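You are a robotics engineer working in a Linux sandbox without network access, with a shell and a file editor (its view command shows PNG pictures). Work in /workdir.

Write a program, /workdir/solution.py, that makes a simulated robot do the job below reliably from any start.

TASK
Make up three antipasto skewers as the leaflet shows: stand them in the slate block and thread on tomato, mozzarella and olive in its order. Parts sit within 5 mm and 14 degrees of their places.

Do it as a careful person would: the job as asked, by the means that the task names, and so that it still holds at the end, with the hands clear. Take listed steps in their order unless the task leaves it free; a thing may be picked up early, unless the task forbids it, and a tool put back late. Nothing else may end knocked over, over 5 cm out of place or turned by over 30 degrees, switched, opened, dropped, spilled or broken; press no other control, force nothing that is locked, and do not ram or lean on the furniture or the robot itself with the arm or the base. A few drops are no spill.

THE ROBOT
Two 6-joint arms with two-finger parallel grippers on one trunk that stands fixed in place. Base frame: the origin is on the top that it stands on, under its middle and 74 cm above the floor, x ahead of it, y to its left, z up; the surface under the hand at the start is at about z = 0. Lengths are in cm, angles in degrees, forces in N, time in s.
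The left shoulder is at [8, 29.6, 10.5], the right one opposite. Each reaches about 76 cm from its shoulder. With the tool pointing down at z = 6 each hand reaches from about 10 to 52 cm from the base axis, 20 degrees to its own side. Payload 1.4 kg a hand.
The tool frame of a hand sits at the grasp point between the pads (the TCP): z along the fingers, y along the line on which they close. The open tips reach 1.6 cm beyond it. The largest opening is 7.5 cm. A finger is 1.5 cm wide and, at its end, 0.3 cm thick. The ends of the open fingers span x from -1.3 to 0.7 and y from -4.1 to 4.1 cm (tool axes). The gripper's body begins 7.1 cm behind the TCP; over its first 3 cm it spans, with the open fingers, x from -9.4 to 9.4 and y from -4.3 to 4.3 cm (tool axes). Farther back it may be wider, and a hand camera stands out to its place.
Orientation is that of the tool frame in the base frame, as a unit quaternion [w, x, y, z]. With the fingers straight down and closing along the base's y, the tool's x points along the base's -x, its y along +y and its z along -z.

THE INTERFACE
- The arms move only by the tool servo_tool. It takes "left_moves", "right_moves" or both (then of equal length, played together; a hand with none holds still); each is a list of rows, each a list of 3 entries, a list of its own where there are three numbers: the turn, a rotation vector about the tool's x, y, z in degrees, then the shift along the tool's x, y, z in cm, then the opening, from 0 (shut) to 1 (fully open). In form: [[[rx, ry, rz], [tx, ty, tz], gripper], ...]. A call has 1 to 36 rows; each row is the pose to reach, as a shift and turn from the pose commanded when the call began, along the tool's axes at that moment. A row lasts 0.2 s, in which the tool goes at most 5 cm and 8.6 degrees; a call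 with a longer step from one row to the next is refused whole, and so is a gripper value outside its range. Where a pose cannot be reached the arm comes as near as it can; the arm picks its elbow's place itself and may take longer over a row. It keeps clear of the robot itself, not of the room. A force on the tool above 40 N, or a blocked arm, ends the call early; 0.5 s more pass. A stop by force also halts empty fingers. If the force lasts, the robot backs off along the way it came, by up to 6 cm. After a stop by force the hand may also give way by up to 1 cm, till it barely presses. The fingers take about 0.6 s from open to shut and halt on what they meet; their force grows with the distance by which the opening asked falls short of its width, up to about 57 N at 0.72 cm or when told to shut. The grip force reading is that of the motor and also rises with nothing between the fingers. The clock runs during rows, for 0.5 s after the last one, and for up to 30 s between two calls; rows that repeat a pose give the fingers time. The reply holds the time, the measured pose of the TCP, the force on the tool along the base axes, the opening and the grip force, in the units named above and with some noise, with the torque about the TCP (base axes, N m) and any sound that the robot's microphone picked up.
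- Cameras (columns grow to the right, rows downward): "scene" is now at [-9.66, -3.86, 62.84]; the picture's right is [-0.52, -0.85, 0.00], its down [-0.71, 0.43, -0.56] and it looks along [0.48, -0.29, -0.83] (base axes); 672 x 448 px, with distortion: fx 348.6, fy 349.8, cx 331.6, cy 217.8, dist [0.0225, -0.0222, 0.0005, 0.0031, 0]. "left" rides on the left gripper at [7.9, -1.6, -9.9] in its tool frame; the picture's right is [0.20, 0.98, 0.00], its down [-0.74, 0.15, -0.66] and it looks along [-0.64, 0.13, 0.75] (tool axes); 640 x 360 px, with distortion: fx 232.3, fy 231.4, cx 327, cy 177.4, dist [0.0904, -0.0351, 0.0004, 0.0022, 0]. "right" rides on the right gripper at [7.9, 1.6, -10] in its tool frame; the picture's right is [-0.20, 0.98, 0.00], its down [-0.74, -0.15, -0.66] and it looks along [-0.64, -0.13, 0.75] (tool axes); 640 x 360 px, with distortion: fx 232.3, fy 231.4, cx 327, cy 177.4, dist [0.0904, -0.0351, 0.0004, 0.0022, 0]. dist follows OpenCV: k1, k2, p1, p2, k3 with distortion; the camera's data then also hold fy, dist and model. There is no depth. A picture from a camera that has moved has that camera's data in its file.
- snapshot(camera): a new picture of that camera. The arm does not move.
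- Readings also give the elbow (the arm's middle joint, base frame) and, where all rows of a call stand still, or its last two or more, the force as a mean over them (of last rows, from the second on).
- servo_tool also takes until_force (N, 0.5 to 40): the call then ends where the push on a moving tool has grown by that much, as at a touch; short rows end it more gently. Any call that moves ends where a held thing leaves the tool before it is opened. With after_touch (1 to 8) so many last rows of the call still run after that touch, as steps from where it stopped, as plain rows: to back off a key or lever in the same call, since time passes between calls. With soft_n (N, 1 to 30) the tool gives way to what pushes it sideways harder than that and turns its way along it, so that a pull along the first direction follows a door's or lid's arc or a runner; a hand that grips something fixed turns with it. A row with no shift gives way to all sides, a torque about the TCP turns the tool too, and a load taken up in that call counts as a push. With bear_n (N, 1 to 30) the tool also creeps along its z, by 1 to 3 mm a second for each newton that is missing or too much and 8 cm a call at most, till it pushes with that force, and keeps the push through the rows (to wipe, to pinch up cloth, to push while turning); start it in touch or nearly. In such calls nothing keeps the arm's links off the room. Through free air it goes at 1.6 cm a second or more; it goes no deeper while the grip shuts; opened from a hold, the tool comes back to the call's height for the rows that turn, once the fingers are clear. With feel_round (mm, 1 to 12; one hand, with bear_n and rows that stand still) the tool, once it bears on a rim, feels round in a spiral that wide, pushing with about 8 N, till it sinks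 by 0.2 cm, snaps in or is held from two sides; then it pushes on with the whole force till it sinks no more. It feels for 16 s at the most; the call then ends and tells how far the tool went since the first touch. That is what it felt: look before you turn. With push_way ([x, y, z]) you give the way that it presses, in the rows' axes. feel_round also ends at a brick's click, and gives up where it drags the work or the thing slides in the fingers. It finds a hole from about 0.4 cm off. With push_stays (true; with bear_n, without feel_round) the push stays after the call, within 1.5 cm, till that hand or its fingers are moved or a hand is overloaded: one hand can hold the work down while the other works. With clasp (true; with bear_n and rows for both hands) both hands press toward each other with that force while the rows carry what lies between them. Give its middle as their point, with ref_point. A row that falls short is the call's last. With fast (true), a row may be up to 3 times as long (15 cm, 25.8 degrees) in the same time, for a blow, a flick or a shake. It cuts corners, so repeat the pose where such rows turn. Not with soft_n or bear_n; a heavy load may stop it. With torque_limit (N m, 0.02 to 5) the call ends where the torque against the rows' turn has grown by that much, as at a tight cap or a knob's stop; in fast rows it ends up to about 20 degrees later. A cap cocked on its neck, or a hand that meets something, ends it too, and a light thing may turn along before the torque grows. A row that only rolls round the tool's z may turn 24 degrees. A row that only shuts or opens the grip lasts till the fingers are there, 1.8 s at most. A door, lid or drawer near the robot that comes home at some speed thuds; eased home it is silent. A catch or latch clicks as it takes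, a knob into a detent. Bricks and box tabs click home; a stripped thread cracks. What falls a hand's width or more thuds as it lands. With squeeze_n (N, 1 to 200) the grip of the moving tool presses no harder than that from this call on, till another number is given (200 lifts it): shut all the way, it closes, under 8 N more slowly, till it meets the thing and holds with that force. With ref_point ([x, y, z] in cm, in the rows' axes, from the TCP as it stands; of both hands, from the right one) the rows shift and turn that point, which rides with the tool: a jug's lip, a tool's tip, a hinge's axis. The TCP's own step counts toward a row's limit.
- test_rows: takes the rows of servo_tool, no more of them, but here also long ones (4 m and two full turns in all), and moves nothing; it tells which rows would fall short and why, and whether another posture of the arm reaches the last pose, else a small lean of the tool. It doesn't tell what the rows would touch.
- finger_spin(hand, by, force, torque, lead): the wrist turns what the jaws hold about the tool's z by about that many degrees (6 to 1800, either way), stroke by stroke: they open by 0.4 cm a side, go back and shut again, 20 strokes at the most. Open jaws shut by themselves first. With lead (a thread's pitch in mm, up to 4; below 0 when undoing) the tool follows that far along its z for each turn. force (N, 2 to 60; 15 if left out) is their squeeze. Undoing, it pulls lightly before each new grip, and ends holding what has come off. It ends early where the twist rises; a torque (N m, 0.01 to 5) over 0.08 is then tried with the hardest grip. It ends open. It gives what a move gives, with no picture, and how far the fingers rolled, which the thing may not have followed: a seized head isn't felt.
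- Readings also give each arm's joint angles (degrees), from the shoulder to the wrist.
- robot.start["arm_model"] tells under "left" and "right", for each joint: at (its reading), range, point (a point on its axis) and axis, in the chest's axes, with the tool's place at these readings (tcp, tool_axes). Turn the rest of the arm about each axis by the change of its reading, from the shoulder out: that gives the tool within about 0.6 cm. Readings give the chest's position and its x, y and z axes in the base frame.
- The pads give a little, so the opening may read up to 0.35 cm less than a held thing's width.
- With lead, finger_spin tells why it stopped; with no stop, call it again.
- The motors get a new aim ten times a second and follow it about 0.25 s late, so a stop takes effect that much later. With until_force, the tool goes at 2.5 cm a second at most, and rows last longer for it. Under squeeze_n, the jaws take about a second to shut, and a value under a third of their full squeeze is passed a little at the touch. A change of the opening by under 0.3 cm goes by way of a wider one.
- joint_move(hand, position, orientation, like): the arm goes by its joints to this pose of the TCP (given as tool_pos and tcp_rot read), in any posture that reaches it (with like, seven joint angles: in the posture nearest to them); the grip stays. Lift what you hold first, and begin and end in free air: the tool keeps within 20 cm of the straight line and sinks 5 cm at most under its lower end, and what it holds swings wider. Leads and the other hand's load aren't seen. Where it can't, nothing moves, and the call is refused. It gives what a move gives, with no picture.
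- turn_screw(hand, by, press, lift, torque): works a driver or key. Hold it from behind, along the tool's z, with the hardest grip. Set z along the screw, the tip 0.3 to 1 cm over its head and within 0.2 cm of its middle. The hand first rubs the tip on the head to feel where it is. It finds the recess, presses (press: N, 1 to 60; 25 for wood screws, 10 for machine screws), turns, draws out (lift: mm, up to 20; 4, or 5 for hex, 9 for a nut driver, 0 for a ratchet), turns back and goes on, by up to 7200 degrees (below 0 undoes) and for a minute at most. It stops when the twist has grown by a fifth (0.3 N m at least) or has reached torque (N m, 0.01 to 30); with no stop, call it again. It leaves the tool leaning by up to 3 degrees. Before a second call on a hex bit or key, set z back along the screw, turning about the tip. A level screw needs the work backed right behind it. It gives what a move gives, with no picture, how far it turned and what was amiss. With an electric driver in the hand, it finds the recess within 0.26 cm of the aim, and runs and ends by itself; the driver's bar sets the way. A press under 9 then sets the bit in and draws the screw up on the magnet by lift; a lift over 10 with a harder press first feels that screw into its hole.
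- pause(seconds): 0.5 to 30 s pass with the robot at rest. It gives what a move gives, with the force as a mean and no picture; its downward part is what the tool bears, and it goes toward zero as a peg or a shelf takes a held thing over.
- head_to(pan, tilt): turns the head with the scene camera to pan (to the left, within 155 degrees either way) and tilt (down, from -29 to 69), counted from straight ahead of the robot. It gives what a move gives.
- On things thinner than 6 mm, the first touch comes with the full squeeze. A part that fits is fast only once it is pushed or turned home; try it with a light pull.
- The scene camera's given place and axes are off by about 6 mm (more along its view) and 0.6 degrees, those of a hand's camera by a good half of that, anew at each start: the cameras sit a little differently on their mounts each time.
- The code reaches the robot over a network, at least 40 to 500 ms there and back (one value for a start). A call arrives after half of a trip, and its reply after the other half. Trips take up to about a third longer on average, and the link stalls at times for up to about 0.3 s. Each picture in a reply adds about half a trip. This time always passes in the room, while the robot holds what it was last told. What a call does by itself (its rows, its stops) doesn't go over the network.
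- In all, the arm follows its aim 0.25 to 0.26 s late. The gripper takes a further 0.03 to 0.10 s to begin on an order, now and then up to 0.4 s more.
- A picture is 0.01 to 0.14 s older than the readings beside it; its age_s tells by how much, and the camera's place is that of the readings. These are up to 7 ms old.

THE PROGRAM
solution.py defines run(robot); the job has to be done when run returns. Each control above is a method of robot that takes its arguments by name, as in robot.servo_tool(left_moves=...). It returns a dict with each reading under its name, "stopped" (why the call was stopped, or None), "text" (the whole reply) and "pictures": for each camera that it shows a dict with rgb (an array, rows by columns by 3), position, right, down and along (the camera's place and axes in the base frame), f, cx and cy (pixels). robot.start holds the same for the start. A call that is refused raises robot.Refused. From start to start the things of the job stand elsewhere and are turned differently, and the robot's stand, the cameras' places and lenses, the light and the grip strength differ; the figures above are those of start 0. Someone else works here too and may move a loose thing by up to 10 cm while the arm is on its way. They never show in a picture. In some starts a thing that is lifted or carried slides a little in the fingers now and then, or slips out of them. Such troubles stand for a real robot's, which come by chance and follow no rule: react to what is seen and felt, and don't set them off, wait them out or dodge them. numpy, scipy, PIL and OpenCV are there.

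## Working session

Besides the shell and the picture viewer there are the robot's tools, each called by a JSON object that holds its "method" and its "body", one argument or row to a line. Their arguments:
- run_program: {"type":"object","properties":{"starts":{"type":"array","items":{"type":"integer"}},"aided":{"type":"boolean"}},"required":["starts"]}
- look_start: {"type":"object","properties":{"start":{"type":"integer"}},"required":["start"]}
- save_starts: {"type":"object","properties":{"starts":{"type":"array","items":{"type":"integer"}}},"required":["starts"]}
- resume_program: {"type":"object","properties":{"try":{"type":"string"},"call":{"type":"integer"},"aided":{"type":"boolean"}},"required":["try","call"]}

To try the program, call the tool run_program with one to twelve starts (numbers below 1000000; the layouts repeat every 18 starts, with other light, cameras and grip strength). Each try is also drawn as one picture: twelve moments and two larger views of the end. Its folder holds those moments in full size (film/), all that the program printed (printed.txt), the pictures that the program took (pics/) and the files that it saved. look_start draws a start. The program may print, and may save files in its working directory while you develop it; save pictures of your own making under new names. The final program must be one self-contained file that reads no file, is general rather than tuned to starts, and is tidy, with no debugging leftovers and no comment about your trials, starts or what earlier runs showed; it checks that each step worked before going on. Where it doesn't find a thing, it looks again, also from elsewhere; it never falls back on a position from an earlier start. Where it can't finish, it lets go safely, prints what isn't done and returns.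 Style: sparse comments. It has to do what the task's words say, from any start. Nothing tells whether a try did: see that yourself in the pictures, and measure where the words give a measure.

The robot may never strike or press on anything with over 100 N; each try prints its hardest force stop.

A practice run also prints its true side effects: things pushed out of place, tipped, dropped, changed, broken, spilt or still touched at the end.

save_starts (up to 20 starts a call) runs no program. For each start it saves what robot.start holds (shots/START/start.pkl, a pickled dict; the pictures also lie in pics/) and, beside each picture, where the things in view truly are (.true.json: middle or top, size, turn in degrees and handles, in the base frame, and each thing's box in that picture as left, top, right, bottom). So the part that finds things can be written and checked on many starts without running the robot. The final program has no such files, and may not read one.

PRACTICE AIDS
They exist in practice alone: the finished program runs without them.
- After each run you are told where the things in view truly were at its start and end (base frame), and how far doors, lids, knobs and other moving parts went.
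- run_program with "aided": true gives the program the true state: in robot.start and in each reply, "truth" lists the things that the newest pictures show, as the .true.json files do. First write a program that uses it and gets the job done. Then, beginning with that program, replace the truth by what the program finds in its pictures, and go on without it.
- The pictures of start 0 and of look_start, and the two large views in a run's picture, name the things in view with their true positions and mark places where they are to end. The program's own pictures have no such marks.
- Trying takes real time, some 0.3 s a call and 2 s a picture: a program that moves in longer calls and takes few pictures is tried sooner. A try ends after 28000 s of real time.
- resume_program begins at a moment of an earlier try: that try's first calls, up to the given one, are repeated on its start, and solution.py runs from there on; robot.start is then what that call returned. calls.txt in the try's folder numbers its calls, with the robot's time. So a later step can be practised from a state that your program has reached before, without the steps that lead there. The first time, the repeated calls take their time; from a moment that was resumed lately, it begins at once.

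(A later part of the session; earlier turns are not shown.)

```bash
cd /workdir; cat dev/p3_find.py dev/p4_arm.py
```

```text
# ---------------------------------------------------------------- the things and how to find them

SLATE, HOLDER, BOARD = (23.0, 8.0, 2.7), (16.0, 5.0, 2.2), (18.0, 18.0, 1.2)
BLOCKS = {"slate": SLATE, "holder": HOLDER, "board": BOARD}
COLOURS = {"slate": "slate", "holder": "white", "board": "wood"}
SLATE_HOLES, HOLDER_HOLES, HOLE_RADIUS = (-7.5, 0.0, 7.5), (-5.5, 0.0, 5.5), 0.745
SLATE_FLOOR, HOLDER_FLOOR = 1.0, 0.6
HANDLE_RADIUS, FOOT_RADIUS, HANDLE_LENGTH, SKEWER_LENGTH = 0.7, 0.62, 3.5, 13.4
LEAFLET_FACE = np.array([[-21, -9.65, 0], [21, -9.65, 0], [21, 5.4, 26.4], [-21, 5.4, 26.4]])
LEAFLET_FOOT = np.array([[-21, -9.65, 0], [21, -9.65, 0], [21, 9.65, 0], [-21, 9.65, 0]])

# Spheroids with cut ends: radius, half axis along the bore, half height.
SHAPES = {"tomato": (1.55, 1.45, 1.3), "mozzarella": (1.5, 1.4, 1.25), "olive": (1.15, 1.5, 1.35)}
BORE_RADIUS = 0.35

# The leaflet's steps 3 to 5: what goes on each skewer along the slate, lowest layer first.
LAYERS = (("tomato", "olive", "tomato"),
          ("mozzarella", "mozzarella", "mozzarella"),
          ("olive", "tomato", "olive"))

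CELL = 0.5
GRID = np.stack(np.meshgrid(np.arange(-35, 100, CELL), np.arange(-90, 90, CELL), indexing="ij"), -1)


def colour_map(views, colour, level):
    """Seen from above: 1 where the views show this colour at that height, -1 where not, else 0."""
    points = np.dstack([GRID, np.full(GRID.shape[:2], level)])
    total, count = np.zeros((2,) + GRID.shape[:2], np.float32)
    for view in views:
        uv = view.project(points)
        seen = view.shows(uv)
        total += seen * (2 * view.sample(uv, view.is_[colour].astype(np.float32)) - 1)
        count += seen
    return total / np.maximum(count, 1)


def find_block(views, size, colour, allowed=None, rim=2.0):
    """The plan (x, y, yaw) of the best rectangle of this colour, and its score, 1 at the most."""
    chart = colour_map(views, colour, size[2])
    if allowed is not None:
        chart[~allowed] = np.minimum(chart[~allowed], 0)
    n = int((np.hypot(*size[:2]) / 2 + rim) / CELL) + 1
    cells = np.stack(np.meshgrid(*[np.arange(-n, n + 1) * CELL] * 2, indexing="ij"), -1)
    best = None, -1.0
    for yaw in np.arange(0, 90 if size[0] == size[1] else 180, 4.0):
        out = (np.abs(cells @ about(2, yaw)[:2, :2]) - np.array(size[:2]) / 2).max(-1)
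        inner, outer = out < 0, (out >= 0) & (out < rim)
        kernel = (inner / inner.sum() - outer / outer.sum()).astype(np.float32) / 2
        score = cv2.filter2D(chart, -1, kernel, borderType=cv2.BORDER_CONSTANT)
        k = np.unravel_index(score.argmax(), score.shape)
        if score[k] > best[1]:
            best = np.r_[GRID[k], yaw], float(score[k])
    return best


def edges_of(name, plan, view):
    """The edges of a block or the leaflet that the view may show, in the thing's own frame."""
    if name == "leaflet":
        return joined([line(a, b, 30) for a, b in zip(LEAFLET_FACE, np.roll(LEAFLET_FACE, -1, 0))])
    parts = [block_edges(BLOCKS[name], Pose.flat(*plan).local(view.pose.p))]
    if name == "slate":
        parts += [ring(np.array([x, 0, SLATE[2]]), HOLE_RADIUS, 16) for x in SLATE_HOLES]
    return joined(parts)


def refine_plan(view, name, plan, spread):
    points, tangents = edges_of(name, plan, view)

    def outline(x):
        pose = Pose.flat(*x)
        return view.outline(pose(points), tangents @ pose.R.T)

    return Fit(view, outline, plan, [spread, spread, 2 * spread], (9, 6, 4, 3, 2, 2))


def printed(view):
    """1 where the view shows white paper with print on it, else -1."""
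    white = view.is_["white"].astype(np.uint8)
    grey = view.rgb.min(2)
    paper = cv2.morphologyEx(grey, cv2.MORPH_CLOSE, np.ones((13, 13)))
    sheet = cv2.morphologyEx(white, cv2.MORPH_CLOSE, np.ones((13, 13))) > 0
    ink = cv2.GaussianBlur(((grey < 0.7 * paper) & sheet).astype(np.float32), (0, 0), 7)
    return cv2.GaussianBlur(2 * sheet * np.clip(ink / 0.04, 0.2, 1).astype(np.float32) - 1, (0, 0), 2)


def leaflet_score(views, images, plans):
    u, v = (g.reshape(-1, 1) for g in np.meshgrid(np.linspace(0.03, 0.97, 11), np.linspace(0.05, 0.95, 7)))
    t = np.linspace(0, 1, 9)[:, None]
    a, b, c, d = LEAFLET_FACE
    face = a + u * (b - a) + v * (d - a)
    down, side = unit(a - d) * 2, np.array([2, 0, 0])
    rim = np.concatenate([a + t * (b - a) + down, a + t * (b - a) + 2 * down, d + t * (c - d) - down,
                          (a + t * (d - a) - side)[3:], (b + t * (c - b) + side)[3:]])
    weights = np.r_[np.full(len(face), 0.6 / len(face)), np.full(len(rim), -0.4 / len(rim))]
    points = np.einsum("nij,mj->nmi", about(2, plans[:, 2]), np.r_[face, rim])
    points[..., :2] += plans[:, None, :2]
    total, count = np.zeros((2,) + points.shape[:2])
    for view, image in zip(views, images):
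        uv = view.project(points)
        seen = view.shows(uv)
        total += seen * view.sample(uv, image)
        count += seen
    return (total / np.maximum(count, 1)) @ weights


def find_leaflet(views):
    """The plan of the leaflet's stand, its face toward the camera, and a score."""
    images = [printed(view) for view in views]
    plans = np.array(list(itertools.product(np.arange(-20, 95, 5.0), np.arange(-80, 81, 5.0),
                                            np.arange(-180, 180, 12.0))))
    plans = plans[np.abs(wrap(heading(plans[:, :2] - views[0].pose.p[:2]) - 90 - plans[:, 2])) < 62]
    plans = plans[np.argsort(-leaflet_score(views, images, plans))[:8]]
    steps = np.array(list(itertools.product((-1, 0, 1), repeat=3))) * [1, 1, 2.5]
    for size in (3, 2, 2, 1, 1, 1, 0.5, 0.5):
        tries = plans[:, None] + size * steps
        score = leaflet_score(views, images, tries.reshape(-1, 3)).reshape(len(plans), -1)
        plans = tries[np.arange(len(plans)), score.argmax(1)]
    return plans[score.max(1).argmax()], float(score.max())


def food_edges(kind, centre, axis, eye, n=36):
    """Points and tangents of a piece's silhouette."""
    a, c, h = SHAPES[kind]
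    sight = unit(centre - eye)
    side = ring(np.zeros(3), 1.0, n, sight)[0]
    lean = np.full((n, 1), a / norm(centre - eye))
    for _ in range(2):
        normal = side * np.sqrt(1 - lean ** 2) - sight * lean
        up = normal @ axis
        flat = normal - up[:, None] * axis
        z = np.clip(c * c * up / np.hypot(a * norm(flat), c * up), -h, h)
        rim = (a * np.sqrt(1 - (z / c) ** 2))[:, None] * unit(flat) + z[:, None] * axis
        lean = np.sum(rim * normal, 1)[:, None] / norm(centre - eye)
    return centre + rim, unit(np.cross(normal, centre + rim - eye))


def handle_edges(foot, axis, eye):
    """Points and tangents of a handle's silhouette."""
    side = unit(np.cross(axis, foot - eye))
    front = np.cross(side, axis) * np.sign(np.dot(np.cross(side, axis), eye - foot))
    top = foot + HANDLE_LENGTH * axis
    parts = [line(foot + 0.15 * axis + s * HANDLE_RADIUS * side, top + s * HANDLE_RADIUS * side, 12) for s in (-1, 1)]
    t = np.radians(np.linspace(-65, 65, 9))[:, None]
    for centre, out, r in ((foot, front, FOOT_RADIUS), (top, -front, HANDLE_RADIUS)):
        parts.append((centre + r * (np.cos(t) * out + np.sin(t) * side), np.cos(t) * side - np.sin(t) * out))
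    return joined(parts)


def half_height(kind, axis):
    a, _, h = SHAPES[kind]
    return h if abs(axis[2]) > 0.7 else a


def food_blobs(view, kind):
    """Pixels at the middle of blobs with this food's colour and about its size on the table."""
    mask = view.is_[kind] & (view.hidden == 0)
    holes, n = ndimage.label(~mask)
    mask |= (np.bincount(holes.ravel()) < 350)[holes]
    depth = cv2.distanceTransform(mask.astype(np.uint8), cv2.DIST_L2, 5)
    depth = cv2.GaussianBlur(depth, (0, 0), 1.0)
    rows, cols = np.nonzero((depth > 1.3) & (depth == cv2.dilate(depth, np.ones((7, 7)))))
    found = []
    for row, col in sorted(zip(rows, cols), key=lambda k: -depth[k]):
        uv = np.array([col, row], float)
        distance = view.pose.local(view.on_level(uv, 1.5))[2]
        radius = view.f[0] * SHAPES[kind][0] / max(distance, 1)
        fresh = all(norm(uv - other) > 1.3 * radius for other in found)
        if fresh and 0.5 * radius < depth[row, col] + 0.8 < 1.5 * radius and distance < 125:
            found.append(uv)
    return found


# ---------------------------------------------------------------- the arms

UPPER_ARM, FOREARM, WRIST, ELBOW_KINK = 26.4, 25.22, 7.4, 13.76
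TCP_OFFSET = np.array([4.4, 0.0, 16.64])
# Finger sections in the tool frame: z, x of the back edge, x of the front edge, thickness.
FINGER = ((1.6, -0.7, 0.7, 0.3), (0.9, -1.3, 0.7, 0.4), (0.0, -2.0, 0.7, 0.55), (-1.1, -2.8, 0.8, 0.8),
          (-2.5, -3.9, 0.8, 1.3), (-4.0, -5.3, 0.9, 1.9), (-5.3, -7.0, 0.9, 2.3), (-6.3, -9.4, 1.0, 2.4))
FULL_OPENING = 7.5
# Joint friction is repeatable if each joint always arrives from the same side, over this much.
RUN_UP = np.array([1.1, 1.7, 1.7, -1.7, -1.8, 1.7])
# What is calibrated: joint offsets, sag, the camera's shift and turn on its mount, backlash.
CAL_SPREAD = np.array([0.7, 1, 1.5, 1.5, 3, 4] + [0.5] * 3 + [0.25] * 3 + [0.35] * 3 + [0.12] * 6)


def forward(q, base):
    """TCP position, tool rotation and the points shoulder, elbow, wrist and hand pivot."""
    q = np.asarray(q, float)
    Z = about(2, q[..., 0])
    shoulder = base + 2 * Z[..., 0]
    elbow = shoulder + UPPER_ARM * (Z @ about(1, q[..., 1]))[..., 2]
    wrist = elbow + FOREARM * (Z @ about(1, q[..., 1] + q[..., 2] - ELBOW_KINK))[..., 2]
    A = Z @ about(1, q[..., 1:4].sum(-1) - 180)
    pivot = wrist - WRIST * A[..., 2]
    R = A @ about(0, q[..., 4]) @ DOWN @ about(2, q[..., 5])
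    return pivot + R @ TCP_OFFSET, R, (shoulder, elbow, wrist, pivot)


def inverse(p, R, base):
    """Joint angles for a tool pose; out of reach, the elbow comes out straight."""
    pivot = p - R @ TCP_OFFSET - base
    q1 = heading(pivot)
    L = np.swapaxes(about(2, q1), -1, -2) @ R
    lean = np.arctan2(L[..., 0, 2], -L[..., 2, 2])
    q5 = np.degrees(np.arcsin(np.clip(L[..., 1, 2], -1, 1)))
    r = norm(pivot[..., :2]) - 2 - WRIST * np.sin(lean)
    h = pivot[..., 2] + WRIST * np.cos(lean)
    bend = np.arccos(np.clip((r * r + h * h - UPPER_ARM ** 2 - FOREARM ** 2) / (2 * UPPER_ARM * FOREARM), -1, 1))
    q2 = np.degrees(np.arctan2(r, h) - np.arctan2(FOREARM * np.sin(bend), UPPER_ARM + FOREARM * np.cos(bend)))
    q3 = np.degrees(bend) + ELBOW_KINK
    M = np.swapaxes(about(1, -np.degrees(lean)) @ about(0, q5) @ DOWN, -1, -2) @ L
    return np.stack([q1, q2, q3, 180 - np.degrees(lean) - q2 - q3, q5, heading(M[..., 0])], -1)


def joint_error(q, cal):
    """True joint angles less the read ones: offsets, backlash, and sag under gravity."""
    error = np.broadcast_to(cal[:6] + cal[15:21], np.shape(q)).copy()
    hand = np.sin(np.radians(q[..., 1:4].sum(-1)))
    error[..., 1] += cal[6] * (np.sin(np.radians(q[..., 1])) + 0.5 * hand)
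    error[..., 2] += cal[7] * hand
    error[..., 3] += cal[8] * hand
    return error


class Arm:
    def __init__(self, robot, side):
        self.robot, self.side = robot, side
        start = robot.start
        model = start["arm_model"][side]
        self.base = np.round(start["chest position"], 1) + [*model["point"][0][:2], model["point"][1][2]]
        low, high = model["range"][0]
        first = sorted(np.array([low, high]) * model["axis"][0][2])
        self.low = np.array([first[0] + 5, -80, 21, -82, -80, -113])
        self.high = np.array([first[1] - 5, 110, 168, 85, 80, 113])
        self.read(start)
        self.aim = Pose(*forward(self.q, self.base)[:2])
        self.opening = self.width
        self.mount = self.aim.inv() @ View(start["pictures"][side]).pose
        self.cal = np.zeros(len(CAL_SPREAD))
        self.lag = 0.2 * RUN_UP
        self.load = np.zeros((0, 4))
        self.synced = True

    def read(self, reply):
        w, x, y, z = reply[self.side + "_tcp_rot"]
        R = Rotation.from_quat([x, y, z, w]).as_matrix()
        self.q = inverse(np.array(reply[self.side + "_tool_pos"], float), R, self.base)
        self.width = reply[self.side + "_gripper_width"]
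        self.force = np.array(reply[self.side + "_wrist_force"], float)

    def tool(self, q=None, cal=None):
        q, cal = self.q if q is None else q, self.cal if cal is None else cal
        return Pose(*forward(q + joint_error(q, cal), self.base)[:2])

    def eye(self, cal=None):
        return self.mount.nudged((self.cal if cal is None else cal)[9:15])

    def solve(self, p, R):
        true = inverse(np.asarray(p, float), R, self.base)
        return true - joint_error(true - self.cal[:6], self.cal)

    def reach(self, p, R):
        """Like solve, but the tool leans outward as far as the wrist or the reach makes it."""
        for _ in range(40):
            q = self.solve(p, R)
            if q[3] < self.high[3] + 1.5 and q[2] > self.low[2] - 3:
                break
            R = turn(about(2, q[0]) @ [0, -1.5, 0]) @ R
        return np.clip(q, self.low - 3, self.high + 1.5)

    def allows(self, q):
        return np.all((q >= self.low) & (q <= self.high), -1)

    def hand_balls(self, width):
        """Rows of x, y, z, radius and the room wanted around each ball, in the tool frame."""
        balls = []
        for z, back, front, thick in FINGER:
            r = thick / 2
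            for x in np.linspace(back + r, front - r, 2 + int((front - back) / 2.2)):
                z_in = min(z, 1.6 - r) if z > -6 else z - 0.9
                balls += [(x, s * (width / 2 + r), z_in, r, 0.3 + 0.12 * (1.6 - z)) for s in (-1, 1)]
        balls += [(x, y, -7.9, 1.2, 1.0) for x in np.linspace(-8.2, -0.2, 5) for y in (-3.1, -1, 1, 3.1)]
        balls += [(-4.4, 0, z, 3.3, 1.5) for z in (-11, -14)]
        lens = self.mount.p - 0.8 * self.mount.R[:, 2]
        balls += [(*lens, 1.8, 1.2)] + [(x, lens[1] * x / 8, -11.6, 0.8, 1.2) for x in (0, 2, 4, 6)]
        return np.array(balls + [(*b, 0.8) for b in self.load])

    def body(self, q, width):
        """Balls that cover the arm at the joint angles q: centres, radii, wanted room; the last
        nine are the arm's links."""
        q = np.atleast_2d(q)
        p, R, (shoulder, elbow, wrist, pivot) = forward(q + joint_error(q, self.cal), self.base)
        hand = self.hand_balls(width)
        links = [pivot, wrist] + [wrist + t * (elbow - wrist) + UP for t in (0.25, 0.5, 0.75)]
        links += [elbow + t * (shoulder - elbow) for t in (0, 0.25, 0.5, 0.75)]
        centres = np.concatenate([np.einsum("nij,mj->nmi", R, hand[:, :3]) + p[:, None], np.stack(links, 1)], 1)
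        return (centres, np.r_[hand[:, 3], 5, 4.5, 4.5, 4.5, 5, 6, 5, 4.2, 4.2],
                np.r_[hand[:, 4], [2.0] * 9], (shoulder, elbow))

    def rods(self):
        centres, radii, _, _ = self.body(self.q, self.width)
        foot = self.base * [1, 1, 0]
        return [(c, c, r + 0.6) for c, r in zip(centres[0], radii)] + [(foot + 2 * UP, self.base + 2 * UP, 5.0)]

    def plate(self):
        return box_corners([-4.5, -11, 0], [4.5, 11, 0]) + self.base * [1, 1, 0]

    def hide_hand(self, view, tool):
        for s in (-1, 1):
            for sections in (FINGER[:4], FINGER[3:7]):
                view.hide(tool([[x, s * (self.width / 2 + t), z] for z, back, front, thick in sections
                                for x in (back, front + 0.1) for t in (-0.02, thick)]), 3)
            view.hide(tool(box_corners([-8, s * self.width / 2, -7], [1, s * (self.width / 2 + 2.4), -5.2])), 6)
        view.hide(tool(box_corners([-9, -5, -9], [1.2, 5, -6.3])), 5)

    def rows(self, path, opening):
        p, R, _ = forward(np.array(path), self.base)
        grip = float(np.clip(opening / FULL_OPENING, 0, 1))
        return [[turn_of(self.aim.R.T @ r).tolist(), self.aim.local(x).tolist(), grip] for x, r in zip(p, R)]

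    def commanded(self):
        return inverse(self.aim.p, self.aim.R, self.base)

    def play(self, path, opening=None, **options):
        """Runs one row for each set of joint angles; gives the reason if it was stopped."""
        self.opening = self.opening if opening is None else opening
        for k in range(0, len(path), 22):
            part = path[k:k + 22]
            reply = self.robot.servo_tool(**{self.side + "_moves": self.rows(part, self.opening)}, **options)
            self.read(reply)
            self.aim = Pose(*forward(part[-1], self.base)[:2])
            off = Pose(*forward(self.q, self.base)[:2])
            astray = norm(off.p - self.aim.p) > 1.8 or norm(turn_of(off.R.T @ self.aim.R)) > 5
            if reply["stopped"] or astray or "bear_n" in options:
                self.aim, self.synced = off, False
                return reply["stopped"] or ("fell short" if astray else None)
        return None

    def steps(self, points, pace=4.0, start=None):
        """The joint path through these points, cut into rows of at most pace cm."""
        path = [self.commanded() if start is None else start]
        for q in points:
            fine = np.linspace(path[-1], q, 9)
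            p, R, _ = forward(fine, self.base)
            spin = np.degrees(Rotation.from_matrix(np.swapaxes(R[:-1], 1, 2) @ R[1:]).magnitude())
            n = int(np.ceil(8 * max(norm(np.diff(p, axis=0)).max() / pace, spin.max() / 7.5, 1e-3)))
            path += list(np.linspace(path[-1], q, n + 1)[1:])
        return path[1:]

    def glide(self, points, pace=4.0, **options):
        return self.play(self.steps(points, pace), **options)

    def straight(self, by, pace=1.5, **options):
        tool, n = self.tool(self.commanded()), int(np.ceil(norm(by) / pace))
        points = [self.reach(tool.p + t * by, tool.R) for t in np.linspace(0, 1, n + 1)[1:]]
        return self.glide(points, pace + 0.2, **options)

    def grip(self, opening, **options):
        return self.play([self.commanded()] * 2, opening, **options)

    def sync(self):
        """Makes the robot's commanded pose known again after a stop, by a tiny absolute move."""
        if not self.synced:
            x, y, z, w = Rotation.from_matrix(self.aim.R).as_quat()
            try:
                self.read(self.robot.joint_move(hand=self.side, position=self.aim.p.tolist(),
                                                orientation=[w, x, y, z]))
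                self.synced = True
            except self.robot.Refused:
                pass

    def settle(self, pose, point=np.zeros(3), within=0.06, tries=4):
        """Brings the tool to a pose exactly, judged by a point that rides with it."""
        self.sync()
        goal = self.solve(pose.p, pose.R)
        for _ in range(tries):
            q = goal + self.lag
            first = self.steps([q - RUN_UP], 2.5)
            stopped = self.play(first + [q - t * RUN_UP for t in (1, 0.75, 0.5, 0.25, 0)])
            if stopped:
                return stopped
            self.lag = np.clip(self.lag + 0.7 * (goal - self.q), -1.5, 1.5)
            miss = self.tool()(point) - pose(point)
            if norm(miss[:2]) < within and abs(miss[2]) < 0.2:
                break
        return None

    def look(self):
        view = View(self.robot.snapshot(camera=self.side)["pictures"][self.side])
        read = view.pose @ self.mount.inv()
        self.q = inverse(read.p, read.R, self.base)
        view.pose = self.tool() @ self.eye()
        self.hide_hand(view, self.tool())
        return view
```

```bash
cd /workdir; cat dev/p5_world.py dev/p6_eye.py
```

```text
# ---------------------------------------------------------------- what is in the way

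WORK_RADIUS = 52.0
HEAD_POST = np.array([0.0, 0, 4]), np.array([-13.0, 0, 60])


class Setback(Exception):
    """A step that did not work."""


def box_distance(points, size):
    d = np.abs(points - [0, 0, size[2] / 2]) - np.array(size) / 2
    return norm(np.maximum(d, 0)) + np.minimum(d.max(-1), 0)


def rod_distance(points, a, b):
    run, d = b - a, points - a
    t = np.clip(np.sum(d * run, -1) / (np.sum(run * run, -1) + 1e-9), 0, 1)
    return norm(d - t[..., None] * run)


def leaflet_distance(points):
    a, _, _, d = LEAFLET_FACE
    front = (points - a) @ unit(np.cross([1.0, 0, 0], d - a))
    back = (points - d) @ unit(np.cross(d - LEAFLET_FOOT[3], [1.0, 0, 0]))
    profile = np.maximum(np.maximum(front, back), points[..., 2] - d[2]) - 0.3
    side = np.abs(points[..., 0]) - abs(d[0])
    return np.hypot(np.maximum(profile, 0), np.maximum(side, 0)) + np.minimum(np.maximum(profile, side), 0)


class Piece:
    """A piece of food by its centre and bore, or a skewer by its handle's end and its pin."""

    def __init__(self, kind, point, axis=UP, doubt=0.0, on=None):
        self.kind, self.point, self.axis = kind, np.array(point, float), unit(axis)
        self.doubt, self.on, self.looks = doubt, on, 0

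    def along(self, distance):
        return self.point + np.multiply.outer(distance, self.axis)

    def seen_from(self, pose):
        return Piece(self.kind, pose.local(self.point), self.axis @ pose.R)

    def edges(self, eye):
        return handle_edges(self.point, self.axis, eye) if self.kind == "skewer" else food_edges(self.kind, self.point, self.axis, eye)

    def rods(self):
        if self.kind != "skewer":
            return [(self.point, self.point, max(SHAPES[self.kind][0], SHAPES[self.kind][2]))]
        return [(self.along(HANDLE_RADIUS), self.along(HANDLE_LENGTH), HANDLE_RADIUS),
                (self.point, self.along(SKEWER_LENGTH), 0.5)]


class Table:
    def __init__(self):
        self.plans, self.pieces, self.rods = {}, [], []

    def pose(self, name):
        return Pose.flat(*self.plans[name])

    def place(self, name, plan):
        """Gives a block a new plan; what stands in it goes along."""
        move = Pose.flat(*plan) @ self.pose(name).inv()
        for piece in self.pieces:
            if piece.on == name:
                piece.point, piece.axis = move(piece.point), move.R @ piece.axis
        self.plans[name] = plan

    def loose(self, kind):
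        return [p for p in self.pieces if p.kind == kind and p.on != "slate"]

    def hull(self, name):
        if name == "leaflet":
            return self.pose(name)(np.r_[LEAFLET_FACE, LEAFLET_FOOT])
        x, y, z = BLOCKS[name]
        return self.pose(name)(box_corners([-x / 2, -y / 2, 0], [x / 2, y / 2, z]))

    def resting(self, view, uv, height):
        """Where a thing's centre is that shows at this pixel and is so high over what it lies on."""
        for level in (SLATE[2], HOLDER[2], BOARD[2], 0.0):
            point = view.on_level(uv, level + height)
            if self.level(point) >= level:
                return point

    def food_in(self, view, kind):
        for uv in food_blobs(view, kind):
            start = self.resting(view, uv, SHAPES[kind][2])
            fit = Fit(view, lambda x: view.outline(*food_edges(kind, x, UP, view.pose.p)), start,
                      [1.0, 1.0, 0.25], (4, 3, 2, 2))
            middle, rim = view.project(fit.x), view.project(food_edges(kind, fit.x, UP, view.pose.p)[0])
            inside, outside = (middle + k * (rim - middle) for k in (0.6, 1.5))
            if (fit.count >= 14 and fit.share > 0.5 and view.share(inside, kind) > 0.5
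                    and view.share(outside, kind) < 0.35 and view.share(outside, "table", "wood", "slate") > 0.5):
                yield fit.x

    def take_stock(self, view, doubt, reach):
        """Brings the list of loose food up to date with a view, good to doubt per cm of distance."""
        view = view.without([rod for p in self.pieces if p.on for rod in p.rods()],
                            [self.hull(name) for name in ("leaflet", "holder") if name in self.plans])
        for kind in SHAPES:
            known = self.loose(kind)
            found = [p for p in self.food_in(view, kind)
                     if norm(p - view.pose.p) < reach and norm(p - self.pose("slate").p) < WORK_RADIUS]
            pairs = sorted(itertools.product(range(len(known)), range(len(found))),
                           key=lambda k: norm((known[k[0]].point - found[k[1]])[:2]))
            old, new = set(range(len(known))), set(range(len(found)))
            for i, j in pairs:
                piece, point, error = known[i], found[j], doubt * norm(found[j] - view.pose.p)
                if i in old and j in new and norm((piece.point - point)[:2]) < 1.5 + 1.5 * max(error, piece.doubt):
                    old.remove(i), new.remove(j)
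                    if error < 1.5 * piece.doubt or norm(piece.point - point) > 0.5 + 2 * error:
                        piece.point, piece.doubt = point, error
            self.pieces += [Piece(kind, found[j], UP, doubt * norm(found[j] - view.pose.p)) for j in new]
            for piece in (known[i] for i in old):
                spot = view.project(ring(piece.point, 1.0, 12, unit(piece.point - view.pose.p))[0])
                if (norm(piece.point - view.pose.p) < reach and view.shows(spot).all()
                        and view.share(spot, "table", "wood", "slate") > 0.75):
                    self.pieces.remove(piece)

    def level(self, point):
        """Height of the surface at a place."""
        for name, size in BLOCKS.items():
            if name in self.plans and np.all(np.abs(self.pose(name).local(point)[:2]) < np.array(size[:2]) / 2):
                return size[2]
        return 0.0

    def distance(self, points, skip=()):
        near = points[..., 2].copy()
        for name, size in BLOCKS.items():
            if name in self.plans:
                near = np.minimum(near, box_distance(self.pose(name).local(points), size))
        if "leaflet" in self.plans:
            near = np.minimum(near, leaflet_distance(self.pose("leaflet").local(points)))
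        for a, b, r in self.rods + [rod for p in self.pieces if p not in skip for rod in p.rods()]:
            near = np.minimum(near, rod_distance(points, a, b) - r)
        return near


class Mover:
    """Plans and runs an arm's moves among the things on the table."""

    def __init__(self, arm, other, table):
        self.arm, self.other, self.table = arm, other, table
        self.random = np.random.default_rng(0)

    def room(self, q, width=None, skip=()):
        """For each set of joint angles, the least clearance as a share of the wanted one."""
        arm = self.arm
        centres, radii, wanted, (shoulder, elbow) = arm.body(q, arm.opening if width is None else width)
        near = np.minimum(self.table.distance(centres, skip), rod_distance(centres, *HEAD_POST) - 2.5)
        near = np.minimum(near, box_distance(centres, (11, 11, 7)))
        balls, sizes, _, _ = self.other.body(self.other.q, self.other.width)
        hand = balls[0, :-9]
        for ball, size in [*zip(balls[0, -9:], sizes[-9:]), *zip(hand[::5], sizes[:-9:5] + 2.5)]:
            near = np.minimum(near, norm(centres - ball) - size)
        own = np.minimum(rod_distance(centres, arm.base * [1, 1, 0], arm.base) - 4.5,
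                         rod_distance(centres, shoulder[:, None], elbow[:, None]) - 3.5)
        own = np.minimum(own, box_distance(centres - arm.base * [1, 1, 0], (7.5, 20.5, 1.6)))
        near[:, :-8] = np.minimum(near, own)[:, :-8]
        return np.where(arm.allows(np.atleast_2d(q)), 0, -9) + ((near - radii) / wanted).min(1)

    def raised(self, q, by):
        tool = self.arm.tool(q)
        return np.clip(self.arm.reach(tool.p + by * UP, tool.R), self.arm.low, self.arm.high)

    def detours(self, start, goal):
        yield []
        step = self.arm.tool(goal).p[2] - self.arm.tool(start).p[2]
        for h in (2, 5, 9, 14, 20):
            first, last = self.raised(start, h + max(step, 0)), self.raised(goal, h + max(-step, 0))
            yield from ([first], [last], [first, last])
        for k in range(260):
            points = [self.raised(q, self.random.uniform(0, 16)) for q in (start, goal)]
            points.insert(1, self.raised((start + goal) / 2, self.random.uniform(5, 25)))
            spread = np.outer([0.3, 1, 0.3], [10, 15, 15, 15, 15, 15]) * (0.5 + k / 130)
            yield list(np.clip(points + self.random.normal(0, spread), self.arm.low + 1, self.arm.high - 1))

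    def route(self, goal, skip=()):
        """Points of a way to the goal that nowhere comes closer to things than its ends have to."""
        arm = self.arm
        start = np.clip(arm.commanded(), arm.low, arm.high)
        best, found = -0.5, None
        for k, points in enumerate(self.detours(start, goal)):
            path = np.array([start] + arm.steps(points + [goal], 1.3, start))
            room = self.room(np.clip(path, arm.low, arm.high), skip=skip)
            gone = np.r_[0, np.cumsum(norm(np.diff(forward(path, arm.base)[0], axis=0)))]
            wanted = np.minimum(np.minimum(room[0] + gone / 10, room[-1] + (gone[-1] - gone) / 10), 2)
            margin = ((room - wanted) / np.maximum(wanted, 0.6)).min()
            if margin > best:
                best, found = margin, points + [goal]
            if best > -0.15 - k / 1000:
                break
        return found

    def travel(self, goal, skip=()):
        arm = self.arm
        points = self.route(goal, skip)
        if points is None:
            raise Setback("no free way for the arm")
        arm.sync()
        path = []
        for q in points:
            path += arm.steps([q], 3.0, path[-1] if path else None) + [q]
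        stopped = arm.play(path)
        if stopped:
            raise Setback("the arm was stopped on its way: " + stopped)


# ---------------------------------------------------------------- measuring with the hand camera

class Eye:
    """Keeps the arm's calibration and the places of slate and holder up to date, picture by picture."""

    MARKERS = ("slate", "holder")

    def __init__(self, arm, table):
        self.arm, self.table = arm, table
        self.n = len(CAL_SPREAD)
        self.cov = np.diag(np.r_[CAL_SPREAD, [0.8, 0.8, 0.8] * 2] ** 2)
        self.locked = False

    def span(self, name):
        k = self.n + 3 * self.MARKERS.index(name)
        return slice(k, k + 3)

    def forget(self, span, spread):
        self.cov[span, :] = self.cov[:, span] = 0
        self.cov[span, span] = np.diag(np.square(spread))

    def camera(self, x):
        return self.arm.tool(cal=x[:self.n]) @ self.arm.eye(x[:self.n])

    def state(self):
        return np.concatenate([self.arm.cal] + [self.table.plans[name] for name in self.MARKERS])

    def fit(self, view, start=None):
        edges = [edges_of(name, self.table.plans[name], view) for name in self.MARKERS]

        def outline(x):
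            poses = [Pose.flat(*x[self.span(name)]) for name in self.MARKERS]
            parts = [(pose(points), tangents @ pose.R.T) for pose, (points, tangents) in zip(poses, edges)]
            return view.at(self.camera(x)).outline(*joined(parts))

        reaches = (5, 3, 2, 2) if start is None else (8, 6, 4, 3, 2, 2)
        fit = Fit(view, outline, self.state(), self.cov, reaches, start)
        cut = len(edges[0][0])
        seen, good = view.shows(outline(fit.x)[0]), np.zeros(1) if fit.good is None else fit.good
        fit.parts = {name: (int(seen[part].sum()), int(good[part].sum()))
                     for name, part in zip(self.MARKERS, (slice(cut), slice(cut, None)))}
        return fit

    def rough(self, view, name, plan):
        """The state that brings a marker to where the view shows it."""
        corners = box_corners(*np.outer([-0.5, 0.5], BLOCKS[name]) + [0, 0, BLOCKS[name][2] / 2])[1::2]
        plan[2] = self.table.plans[name][2] + wrap(plan[2] - self.table.plans[name][2], 180)
        uv, x, root = view.project(Pose.flat(*plan)(corners)), self.state(), np.linalg.cholesky(self.cov)

        def misses(e):
            y = x + root @ e
            return np.r_[e, (view.at(self.camera(y)).project(Pose.flat(*y[self.span(name)])(corners)) - uv).ravel() / 4]

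        return x + root @ least_squares(misses, np.zeros(len(x)), max_nfev=6).x

    def look(self, held=None):
        arm = self.arm
        arm.cal[15:] = 0
        self.forget(slice(15, 21), CAL_SPREAD[15:])
        self.cov[:6, :6] += np.eye(6) * 0.02 ** 2
        bare = arm.look()
        things = self.table.pieces + ([held.seen_from(arm.tool().inv())] if held else [])
        view = bare.without([rod for thing in things for rod in thing.rods()])
        fit = self.fit(view)
        seen, good = fit.parts["slate"]
        if not self.locked or (seen > 60 and good < 0.75 * seen):
            plan, score = find_block([view], SLATE, "slate", norm(GRID - self.table.plans["slate"][:2]) < 26)
            for slide in (0, -1.5, 1.5, -3, 3, -5, 5) if score > 0.3 else ():
                if fit.share > 0.92 and fit.count > 60:
                    break
                start = self.rough(view, "slate", np.r_[Pose.flat(*plan)([slide, 0, 0])[:2], plan[2]])
                fit = max(fit, self.fit(view, start), key=lambda f: f.count * f.share)
        bare.fixed = fit.count > (12 if self.locked else 90) and fit.share > (0.75 if self.locked else 0.85) and fit.surprise < 7
        note("look", fit.parts, round(fit.surprise, 1), bare.fixed)
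        if bare.fixed:
            arm.cal, self.cov, self.locked = fit.x[:self.n], (fit.cov + fit.cov.T) / 2, True
            for name in self.MARKERS:
                self.table.place(name, fit.x[self.span(name)])
        bare.pose = self.camera(self.state())
        return bare

    def refit(self, view, piece, pivot, shift, slide, swivel):
        """Fits a piece to the view. It may have shifted and swivelled about the pivot by so much
        along and about the tool's axes, and slid along its own."""
        R = self.arm.tool().R

        def moved(x):
            M = turn(R @ x[3:6])
            return Piece(piece.kind, pivot + M @ (piece.along(x[6]) - pivot) + R @ x[:3], M @ piece.axis)

        spread = np.r_[np.broadcast_to(shift, 3), np.broadcast_to(swivel, 3), slide]
        fit = Fit(view, lambda x: view.outline(*moved(x).edges(view.pose.p)), np.zeros(7), spread, (7, 5, 3, 2, 2))
        return moved(fit.x), fit
```

```bash
cd /workdir; cat dev/p7_job.py dev/xbase.py dev/x4.py dev/build.py
```

```text
# ---------------------------------------------------------------- the job

FOLDED = np.array([-32.0, 92.0, 80.0])
YAWS = np.arange(-100, 101, 10.0)
# Where a thing is to sit in the tool frame, and how far up a skewer is held.
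PAD = np.array([-0.1, 0.0, 0.85])
SKEWER_HOLD = 8.6


def opening_for(kind):
    return 3.0 if kind == "skewer" else 2 * SHAPES[kind][0] + 1.7


class Job:
    def __init__(self, robot):
        self.robot = robot
        self.arms = [Arm(robot, side) for side in ("left", "right")]
        self.table = Table()
        self.arm = self.mover = self.eye = self.held = None
        self.stacks = [[] for _ in SLATE_HOLES]

    # ---- looking

    def head_view(self, pan):
        self.robot.head_to(pan=float(pan), tilt=54)
        view = View(self.robot.snapshot(camera="scene")["pictures"]["scene"])
        post = [(np.zeros(3), 3 * UP, 6.5), (np.zeros(3), np.array([-9.0, 0, 40]), 3.0)]
        return view.without([rod for arm in self.arms for rod in arm.rods()] + post,
                            [arm.plate() for arm in self.arms])

    def find(self, name, views):
        table = self.table
        views = [v.without(hulls=[table.hull("leaflet")] if "leaflet" in table.plans else []) for v in views]
        if name == "leaflet":
            plan, score = find_leaflet(views)
        else:
            near = norm(GRID - table.plans["slate"][:2]) < 42 if name != "slate" else norm(GRID) < 70
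            plan, score = find_block(views, BLOCKS[name], COLOURS[name], near)
        fit = max((refine_plan(view, name, plan, 1.5) for view in views), key=lambda f: f.count * f.share)
        note("find", name, plan, round(score, 2), fit.x, round(fit.share, 2), fit.count)
        if score > 0.45 and fit.share > 0.45:
            table.plans[name] = fit.x

    def swing_aside(self, by):
        """Turns the folded working arm, so that the head sees what it hid."""
        arm = self.arm
        toward = heading(self.table.pose("slate").p - arm.base)
        self.mover.travel(np.r_[toward + by * -np.sign(arm.base[1]), FOLDED, 0, 0])
        return self.head_view(heading(self.table.pose("slate").p + [10, 0, 0]))

    def survey(self):
        table = self.table
        for arm in self.arms:
            q = arm.commanded()
            arm.glide([np.r_[q[0], q[1] - 20, q[2:]], np.r_[q[0], FOLDED, q[4:]]], 3.5)
        views = [self.head_view(pan) for pan in (0, 50, -50)]
        for name in ("leaflet", "slate"):
            self.find(name, views)
        if "slate" not in table.plans:
            raise Setback("the slate block was not found")
        self.arm, other = sorted(self.arms, key=lambda arm: norm(table.pose("slate").p - arm.base))
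        self.mover = Mover(self.arm, other, table)
        for by in (50, -50):
            views.append(self.swing_aside(by))
        for name in ("leaflet", "holder", "board"):
            table.plans.pop(name, None)
            self.find(name, views)
        if "holder" not in table.plans:
            raise Setback("the skewers were not found")
        table.pieces = [Piece("skewer", table.pose("holder")([x, 0, HOLDER_FLOOR]), on="holder") for x in HOLDER_HOLES]
        for view in views:
            table.take_stock(view, 0.015, 125)
        self.eye = Eye(self.arm, table)

    def look(self, stock=False):
        view = self.eye.look(self.held)
        if stock and self.eye.locked:
            table = self.table
            clear = view.without([rod for p in table.pieces for rod in p.rods()])
            for name in set(table.plans) - set(Eye.MARKERS):
                fit = refine_plan(clear, name, table.plans[name], 0.7)
                if fit.count > 35 and fit.share > 0.7:
                    table.plans[name] = fit.x
            table.take_stock(view, 0.015, 45)
        return view

    def view_from(self, point, distance, yaw, pitch):
        """Brings the hand camera before a point, as nearly with this attitude as there is room."""
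        arm = self.arm
        yaws, pitches = (g.ravel() for g in np.meshgrid(YAWS, np.arange(10, 56, 5.0)))
        R = attitude(heading(point - arm.base) + yaws, pitches)
        q = arm.solve(point - R @ arm.mount(distance * unit([0, -0.33, 1])), R)
        room = self.mover.room(q)
        k = np.argmax(np.minimum(room, 2) - np.hypot(yaws - yaw, pitches - pitch) / 100)
        if room[k] < 1:
            raise Setback("no room to look")
        self.mover.travel(q[k])
        return self.look(stock=True)

    def calibrate(self):
        slate, holder = self.table.pose("slate").p + 2 * UP, self.table.pose("holder").p
        views = [(slate, 32, 0, 15), (slate, 27, -55, 15), (slate, 27, 55, 15), ((slate + holder) / 2, 30, 0, 30)]
        good = 0
        for point, distance, yaw, pitch in views + [(slate, 36, yaw, 25) for yaw in (30, -30, 70, -70)]:
            good += self.view_from(point, distance, yaw, pitch).fixed
            if good == 4:
                return
        if good < 2:
            raise Setback("the hand camera could not make out the slate")

    # ---- planning grasps

    def rooms(self, points, R, width, skip, back=(0,), up=()):
        """The least room of tool poses, also when drawn back along the fingers or lifted."""
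        spots = [points - b * R[..., 2] + 0.3 * UP for b in back] + [points + u * UP for u in up]
        return np.min([self.mover.room(self.arm.solve(p, R), width, skip) for p in spots], 0)

    def grasp_point(self, piece):
        return piece.along(SKEWER_HOLD if piece.kind == "skewer" else 0.0)

    def grasps(self, piece):
        """Tool attitudes for a piece, with their room, lean and awkwardness."""
        point, out = self.grasp_point(piece), heading(piece.point - self.arm.base)
        upright = abs(piece.axis[2]) > 0.7
        yaws = YAWS if upright else wrap(heading(piece.axis) - out + np.array([0.0, 180]))
        yaws, pitches = (g.ravel() for g in np.meshgrid(yaws, np.arange(-45, 56, 5.0)))
        R = attitude(out + yaws, pitches)
        R = np.array([swing(r[:, 1], r[:, 1] - (r[:, 1] @ piece.axis) * piece.axis) @ r for r in R])
        lift = (2.5, 5.5) if piece.kind == "skewer" else (2.5,)
        room = self.rooms(point - R @ PAD, R, opening_for(piece.kind), [piece], (0, 1.5, 3.5, 7), lift)
        axis = np.swapaxes(R, 1, 2) @ piece.axis
        lean = np.degrees(np.arctan2(-axis[:, 0], -axis[:, 2]))
        return R, room, lean if piece.kind == "skewer" else wrap(lean, 180), np.abs(yaws) / 250

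    def holds(self, point, lean, kind, skip, up):
        """The best attitude with this lean for the pads at a point, and its worth."""
        R = attitude(heading(point - self.arm.base) + YAWS, np.full(len(YAWS), lean))
        room = self.rooms(point - R @ PAD, R, opening_for(kind), skip, (0, 3, 6), up)
        worth = np.minimum(room, 1.5) - np.abs(YAWS) / 150 - 9 * (room < 0.6)
        return R[worth.argmax()], worth.max()

    def seat(self, hole, kind):
        """Where the next piece comes to rest on a skewer, or the skewer in its hole."""
        stack = self.stacks[hole]
        if kind == "skewer":
            return Piece(kind, self.table.pose("slate")([SLATE_HOLES[hole], 0, SLATE_FLOOR]), on="slate")
        below = sum(2 * SHAPES[p.kind][2] for p in stack[1:])
        return Piece(kind, stack[0].along(HANDLE_LENGTH + below + SHAPES[kind][2]), stack[0].axis, on="slate")

    def delivery(self, hole, kind, lean):
        """The attitude in which a thing held with this lean is best brought to its place."""
        seat = self.seat(hole, kind)
        if kind == "skewer":
            return self.holds(seat.along(SKEWER_HOLD), lean, kind, [], (2.5, 5))
        tip = self.stacks[hole][0].along(SKEWER_LENGTH)
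        low = max(seat.point[2], tip[2] - 6.0)
        return self.holds(np.r_[tip[:2], low], lean, kind, self.stacks[hole], tip[2] - low + np.array([-2, 2, 4.5]))

    def best_grasp(self, piece, hole):
        R, room, lean, awkward = self.grasps(piece)
        worth = np.minimum(room, 1.2) - awkward - np.abs(lean - 20) / 60
        worth[(room < 0.5) | (lean < 5) | (lean > 41)] = -9
        for step in set(np.round(lean[worth > -9] / 5)):
            worth[np.round(lean / 5) == step] += min(self.delivery(hole, piece.kind, 5 * step)[1], 1.0)
        k = worth.argmax()
        note("grasp", piece.kind, piece.point, "room", room[k].round(2), "lean", lean[k].round(), "yaw", awkward[k] * 250, worth[k].round(2))
        return R[k], worth[k]

    # ---- handling

    def hold(self, piece):
        self.held = piece
        rods = piece.rods() if piece else []
        self.arm.load = np.array([[*p, r] for a, b, r in rods
                                  for p in np.linspace(a, b, 1 + int(norm(b - a)))]).reshape(-1, 4)

    def regard(self, loose=False):
        """Looks at the held thing and corrects where it sits in the hand."""
        view = self.look()
        tool, held = self.arm.tool(), self.held
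        seen = held.seen_from(tool.inv())
        shift, swivel = (0.2, 1.5) if loose else (0.1, 0.5)
        new, fit = self.eye.refit(view, seen, tool(PAD), shift, shift / 2, swivel)
        sight = unit(seen.point - view.pose.p)
        depth = (new.point - seen.point) @ sight
        new.point -= sight * depth * held.looks / (held.looks + 1)
        note("regard", held.kind, round(fit.share, 2), fit.count, "moved", tool.R.T @ (new.point - seen.point), "depth", round(depth, 2), "at", tool.local(new.point), self.arm.width)
        keep("held", view, kind=held.kind, point=new.point, axis=new.axis)
        if fit.share < 0.5:
            raise Setback("the " + held.kind + " is not in the hand")
        self.hold(new.seen_from(tool))
        self.held.looks = held.looks + 1
        return view, new

    def pick(self, piece, R):
        arm, kind = self.arm, piece.kind
        arm.opening = opening_for(kind)
        self.mover.travel(arm.solve(self.grasp_point(piece) - R @ PAD - 7 * R[:, 2], R))
        for back in (2.5, 0):
            view = self.look(stock=back > 0)
            if kind != "skewer":
                new, fit = self.eye.refit(view, piece, piece.point, 0.4, 0.01, 0.01)
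                note("hover", round(fit.share, 2), new.point - piece.point, new.point, true_near(kind, new.point))
                keep("hover", view, kind=kind, point=new.point, axis=new.axis)
                piece.point = new.point
            goal = self.grasp_point(piece) - R @ PAD - back * R[:, 2]
            if back:
                arm.straight(goal - arm.tool().p)
        arm.settle(Pose(goal, R), within=0.12, tries=3)
        arm.grip(0, squeeze_n=200 if kind == "skewer" else 10)
        self.table.pieces.remove(piece)
        self.hold(piece.seen_from(arm.tool()))
        arm.straight((5.5 if kind == "skewer" else 4) * UP, 0.8)
        self.regard(loose=True)

    def align(self, target, R, within):
        """Settles the held thing, upright, at a point that target() gives anew after each look."""
        arm = self.arm
        for k in range(5):
            upright = swing(R @ self.held.axis, UP * np.sign((R @ self.held.axis)[2])) @ R
            pose = Pose(target() - upright @ self.held.point, upright)
            if k == 0:
                self.mover.travel(arm.reach(pose.p + 2 * UP, pose.R))
            arm.settle(pose, self.held.point, within * 0.7)
            view, seen = self.regard()
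            miss = seen.point - target()
            note("align", miss, true_near(seen.kind, seen.point), seen.point)
            if norm(miss[:2]) < within + 0.015 * k:
                break

    def let_go(self, piece):
        arm = self.arm
        arm.sync()
        arm.grip(opening_for(piece.kind))
        self.hold(None)
        self.table.pieces.append(piece)
        arm.straight(-7 * arm.tool().R[:, 2])

    def lean(self):
        return wrap(np.degrees(np.arctan2(-self.held.axis[0], -self.held.axis[2])), 180)

    def stand(self, hole):
        arm = self.arm
        R, _ = self.delivery(hole, "skewer", self.lean())
        for _ in range(8):
            self.align(lambda: self.seat(hole, "skewer").along(SLATE[2] - SLATE_FLOOR + 0.55), R, 0.05)
            arm.straight(-2.5 * UP, 0.3, until_force=7)
            view = self.look()
            seen = self.held.seen_from(arm.tool().inv())
            note("down", seen.point - self.seat(hole, "skewer").point)
            if seen.point[2] < SLATE[2] - 0.8:
                break
            arm.sync()
            arm.straight(1.5 * UP, 0.8)
        self.stacks[hole].append(self.seat(hole, "skewer"))
        self.let_go(self.stacks[hole][0])

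    def thread(self, hole):
        arm, kind, skewer = self.arm, self.held.kind, self.stacks[hole][0]
        R, _ = self.delivery(hole, kind, self.lean())
        seat, half = self.seat(hole, kind), SHAPES[kind][2]
        self.align(lambda: skewer.along(SKEWER_LENGTH) + (half + 0.7) * UP, R, 0.08)
        stopped = arm.straight(-2.6 * UP, 0.3, until_force=6)
        self.regard()
        low = max(seat.point[2] + 0.2, skewer.along(SKEWER_LENGTH)[2] - 6.0)
        if not stopped:
            stopped = arm.straight((low - arm.tool()(self.held.point)[2]) * UP, 0.5, until_force=6)
            self.regard()
        note("threaded", stopped, arm.force, true_near(kind, seat.point), true_near("skewer", seat.point))
        self.stacks[hole].append(seat)
        self.let_go(seat)
        view = self.look()
        keep("done", view, kind=kind, point=seat.point, axis=seat.axis)
        note("released", seat.point, true_near(kind, seat.point), true_near("skewer", seat.point))

    def fetch(self, kind, hole):
        plans = [(piece, *self.best_grasp(piece, hole)) for piece in self.table.loose(kind)]
        piece, R, worth = max(plans, key=lambda plan: plan[2])
        self.pick(piece, R)

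    def run(self):
        self.survey()
        for p in self.table.pieces:
            note("   ", p.kind, p.point)
        self.calibrate()
        for p in self.table.pieces:
            note("   ", p.kind, p.point, round(p.doubt, 2))
        note(self.table.plans)
        for hole in range(3):
            self.fetch("skewer", hole)
            self.stand(hole)
        for layer in LAYERS:
            for hole, kind in enumerate(layer):
                self.fetch(kind, hole)
                self.thread(hole)


import pickle, traceback
np.set_printoptions(precision=2, suppress=True, linewidth=200)
OUT = open("out.txt", "w"); KEEP = []
def note(*a):
    print(*a, file=OUT, flush=True)
def keep(tag, view, **k):
    KEEP.append(dict(tag=tag, n=SPY.n, shot=SPY.shots, pose=(view.pose.p, view.pose.R), truth=SPY.truth, **k))
    pickle.dump(KEEP, open("keep.pkl", "wb"))
class Spy:
    shots = 0
    def __init__(s, r):
        s.r, s.start, s.Refused, s.n, s.truth, s.last = r, r.start, r.Refused, 0, r.start.get("truth"), None
    def __getattr__(s, name):
        def call(**k):
            s.n += 1; s.shots += name == 'snapshot'
            res = getattr(s.r, name)(**k)
            s.truth = res.get("truth") or s.truth
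            if name != "snapshot": s.last = res
            if res.get("stopped") and "as was asked" not in res["stopped"]: note("   call", s.n, name, "stopped:", res["stopped"])
            return res
        return call
def true_things(name=None):
    t = SPY.truth or []; t = t["things"] if isinstance(t, dict) else t
    return [x for x in t if name is None or name in x["name"]]
def true_near(name, p):
    L = true_things(name)
    if not L: return None
    t = min(L, key=lambda t: norm(np.array(t["centre"]) - p))
    return np.array(t["centre"]), t["tilt"]
def run(robot):
    global SPY
    SPY = Spy(robot)
    try:
        Job(SPY).run()
    except Exception:
        note(traceback.format_exc())
import sys,glob
parts=sorted(glob.glob('/workdir/dev/p[0-9]_*.py'))+['/workdir/dev/'+a for a in sys.argv[1:]]
open('/workdir/solution.py','w').write(''.join(open(f).read() for f in parts))
```

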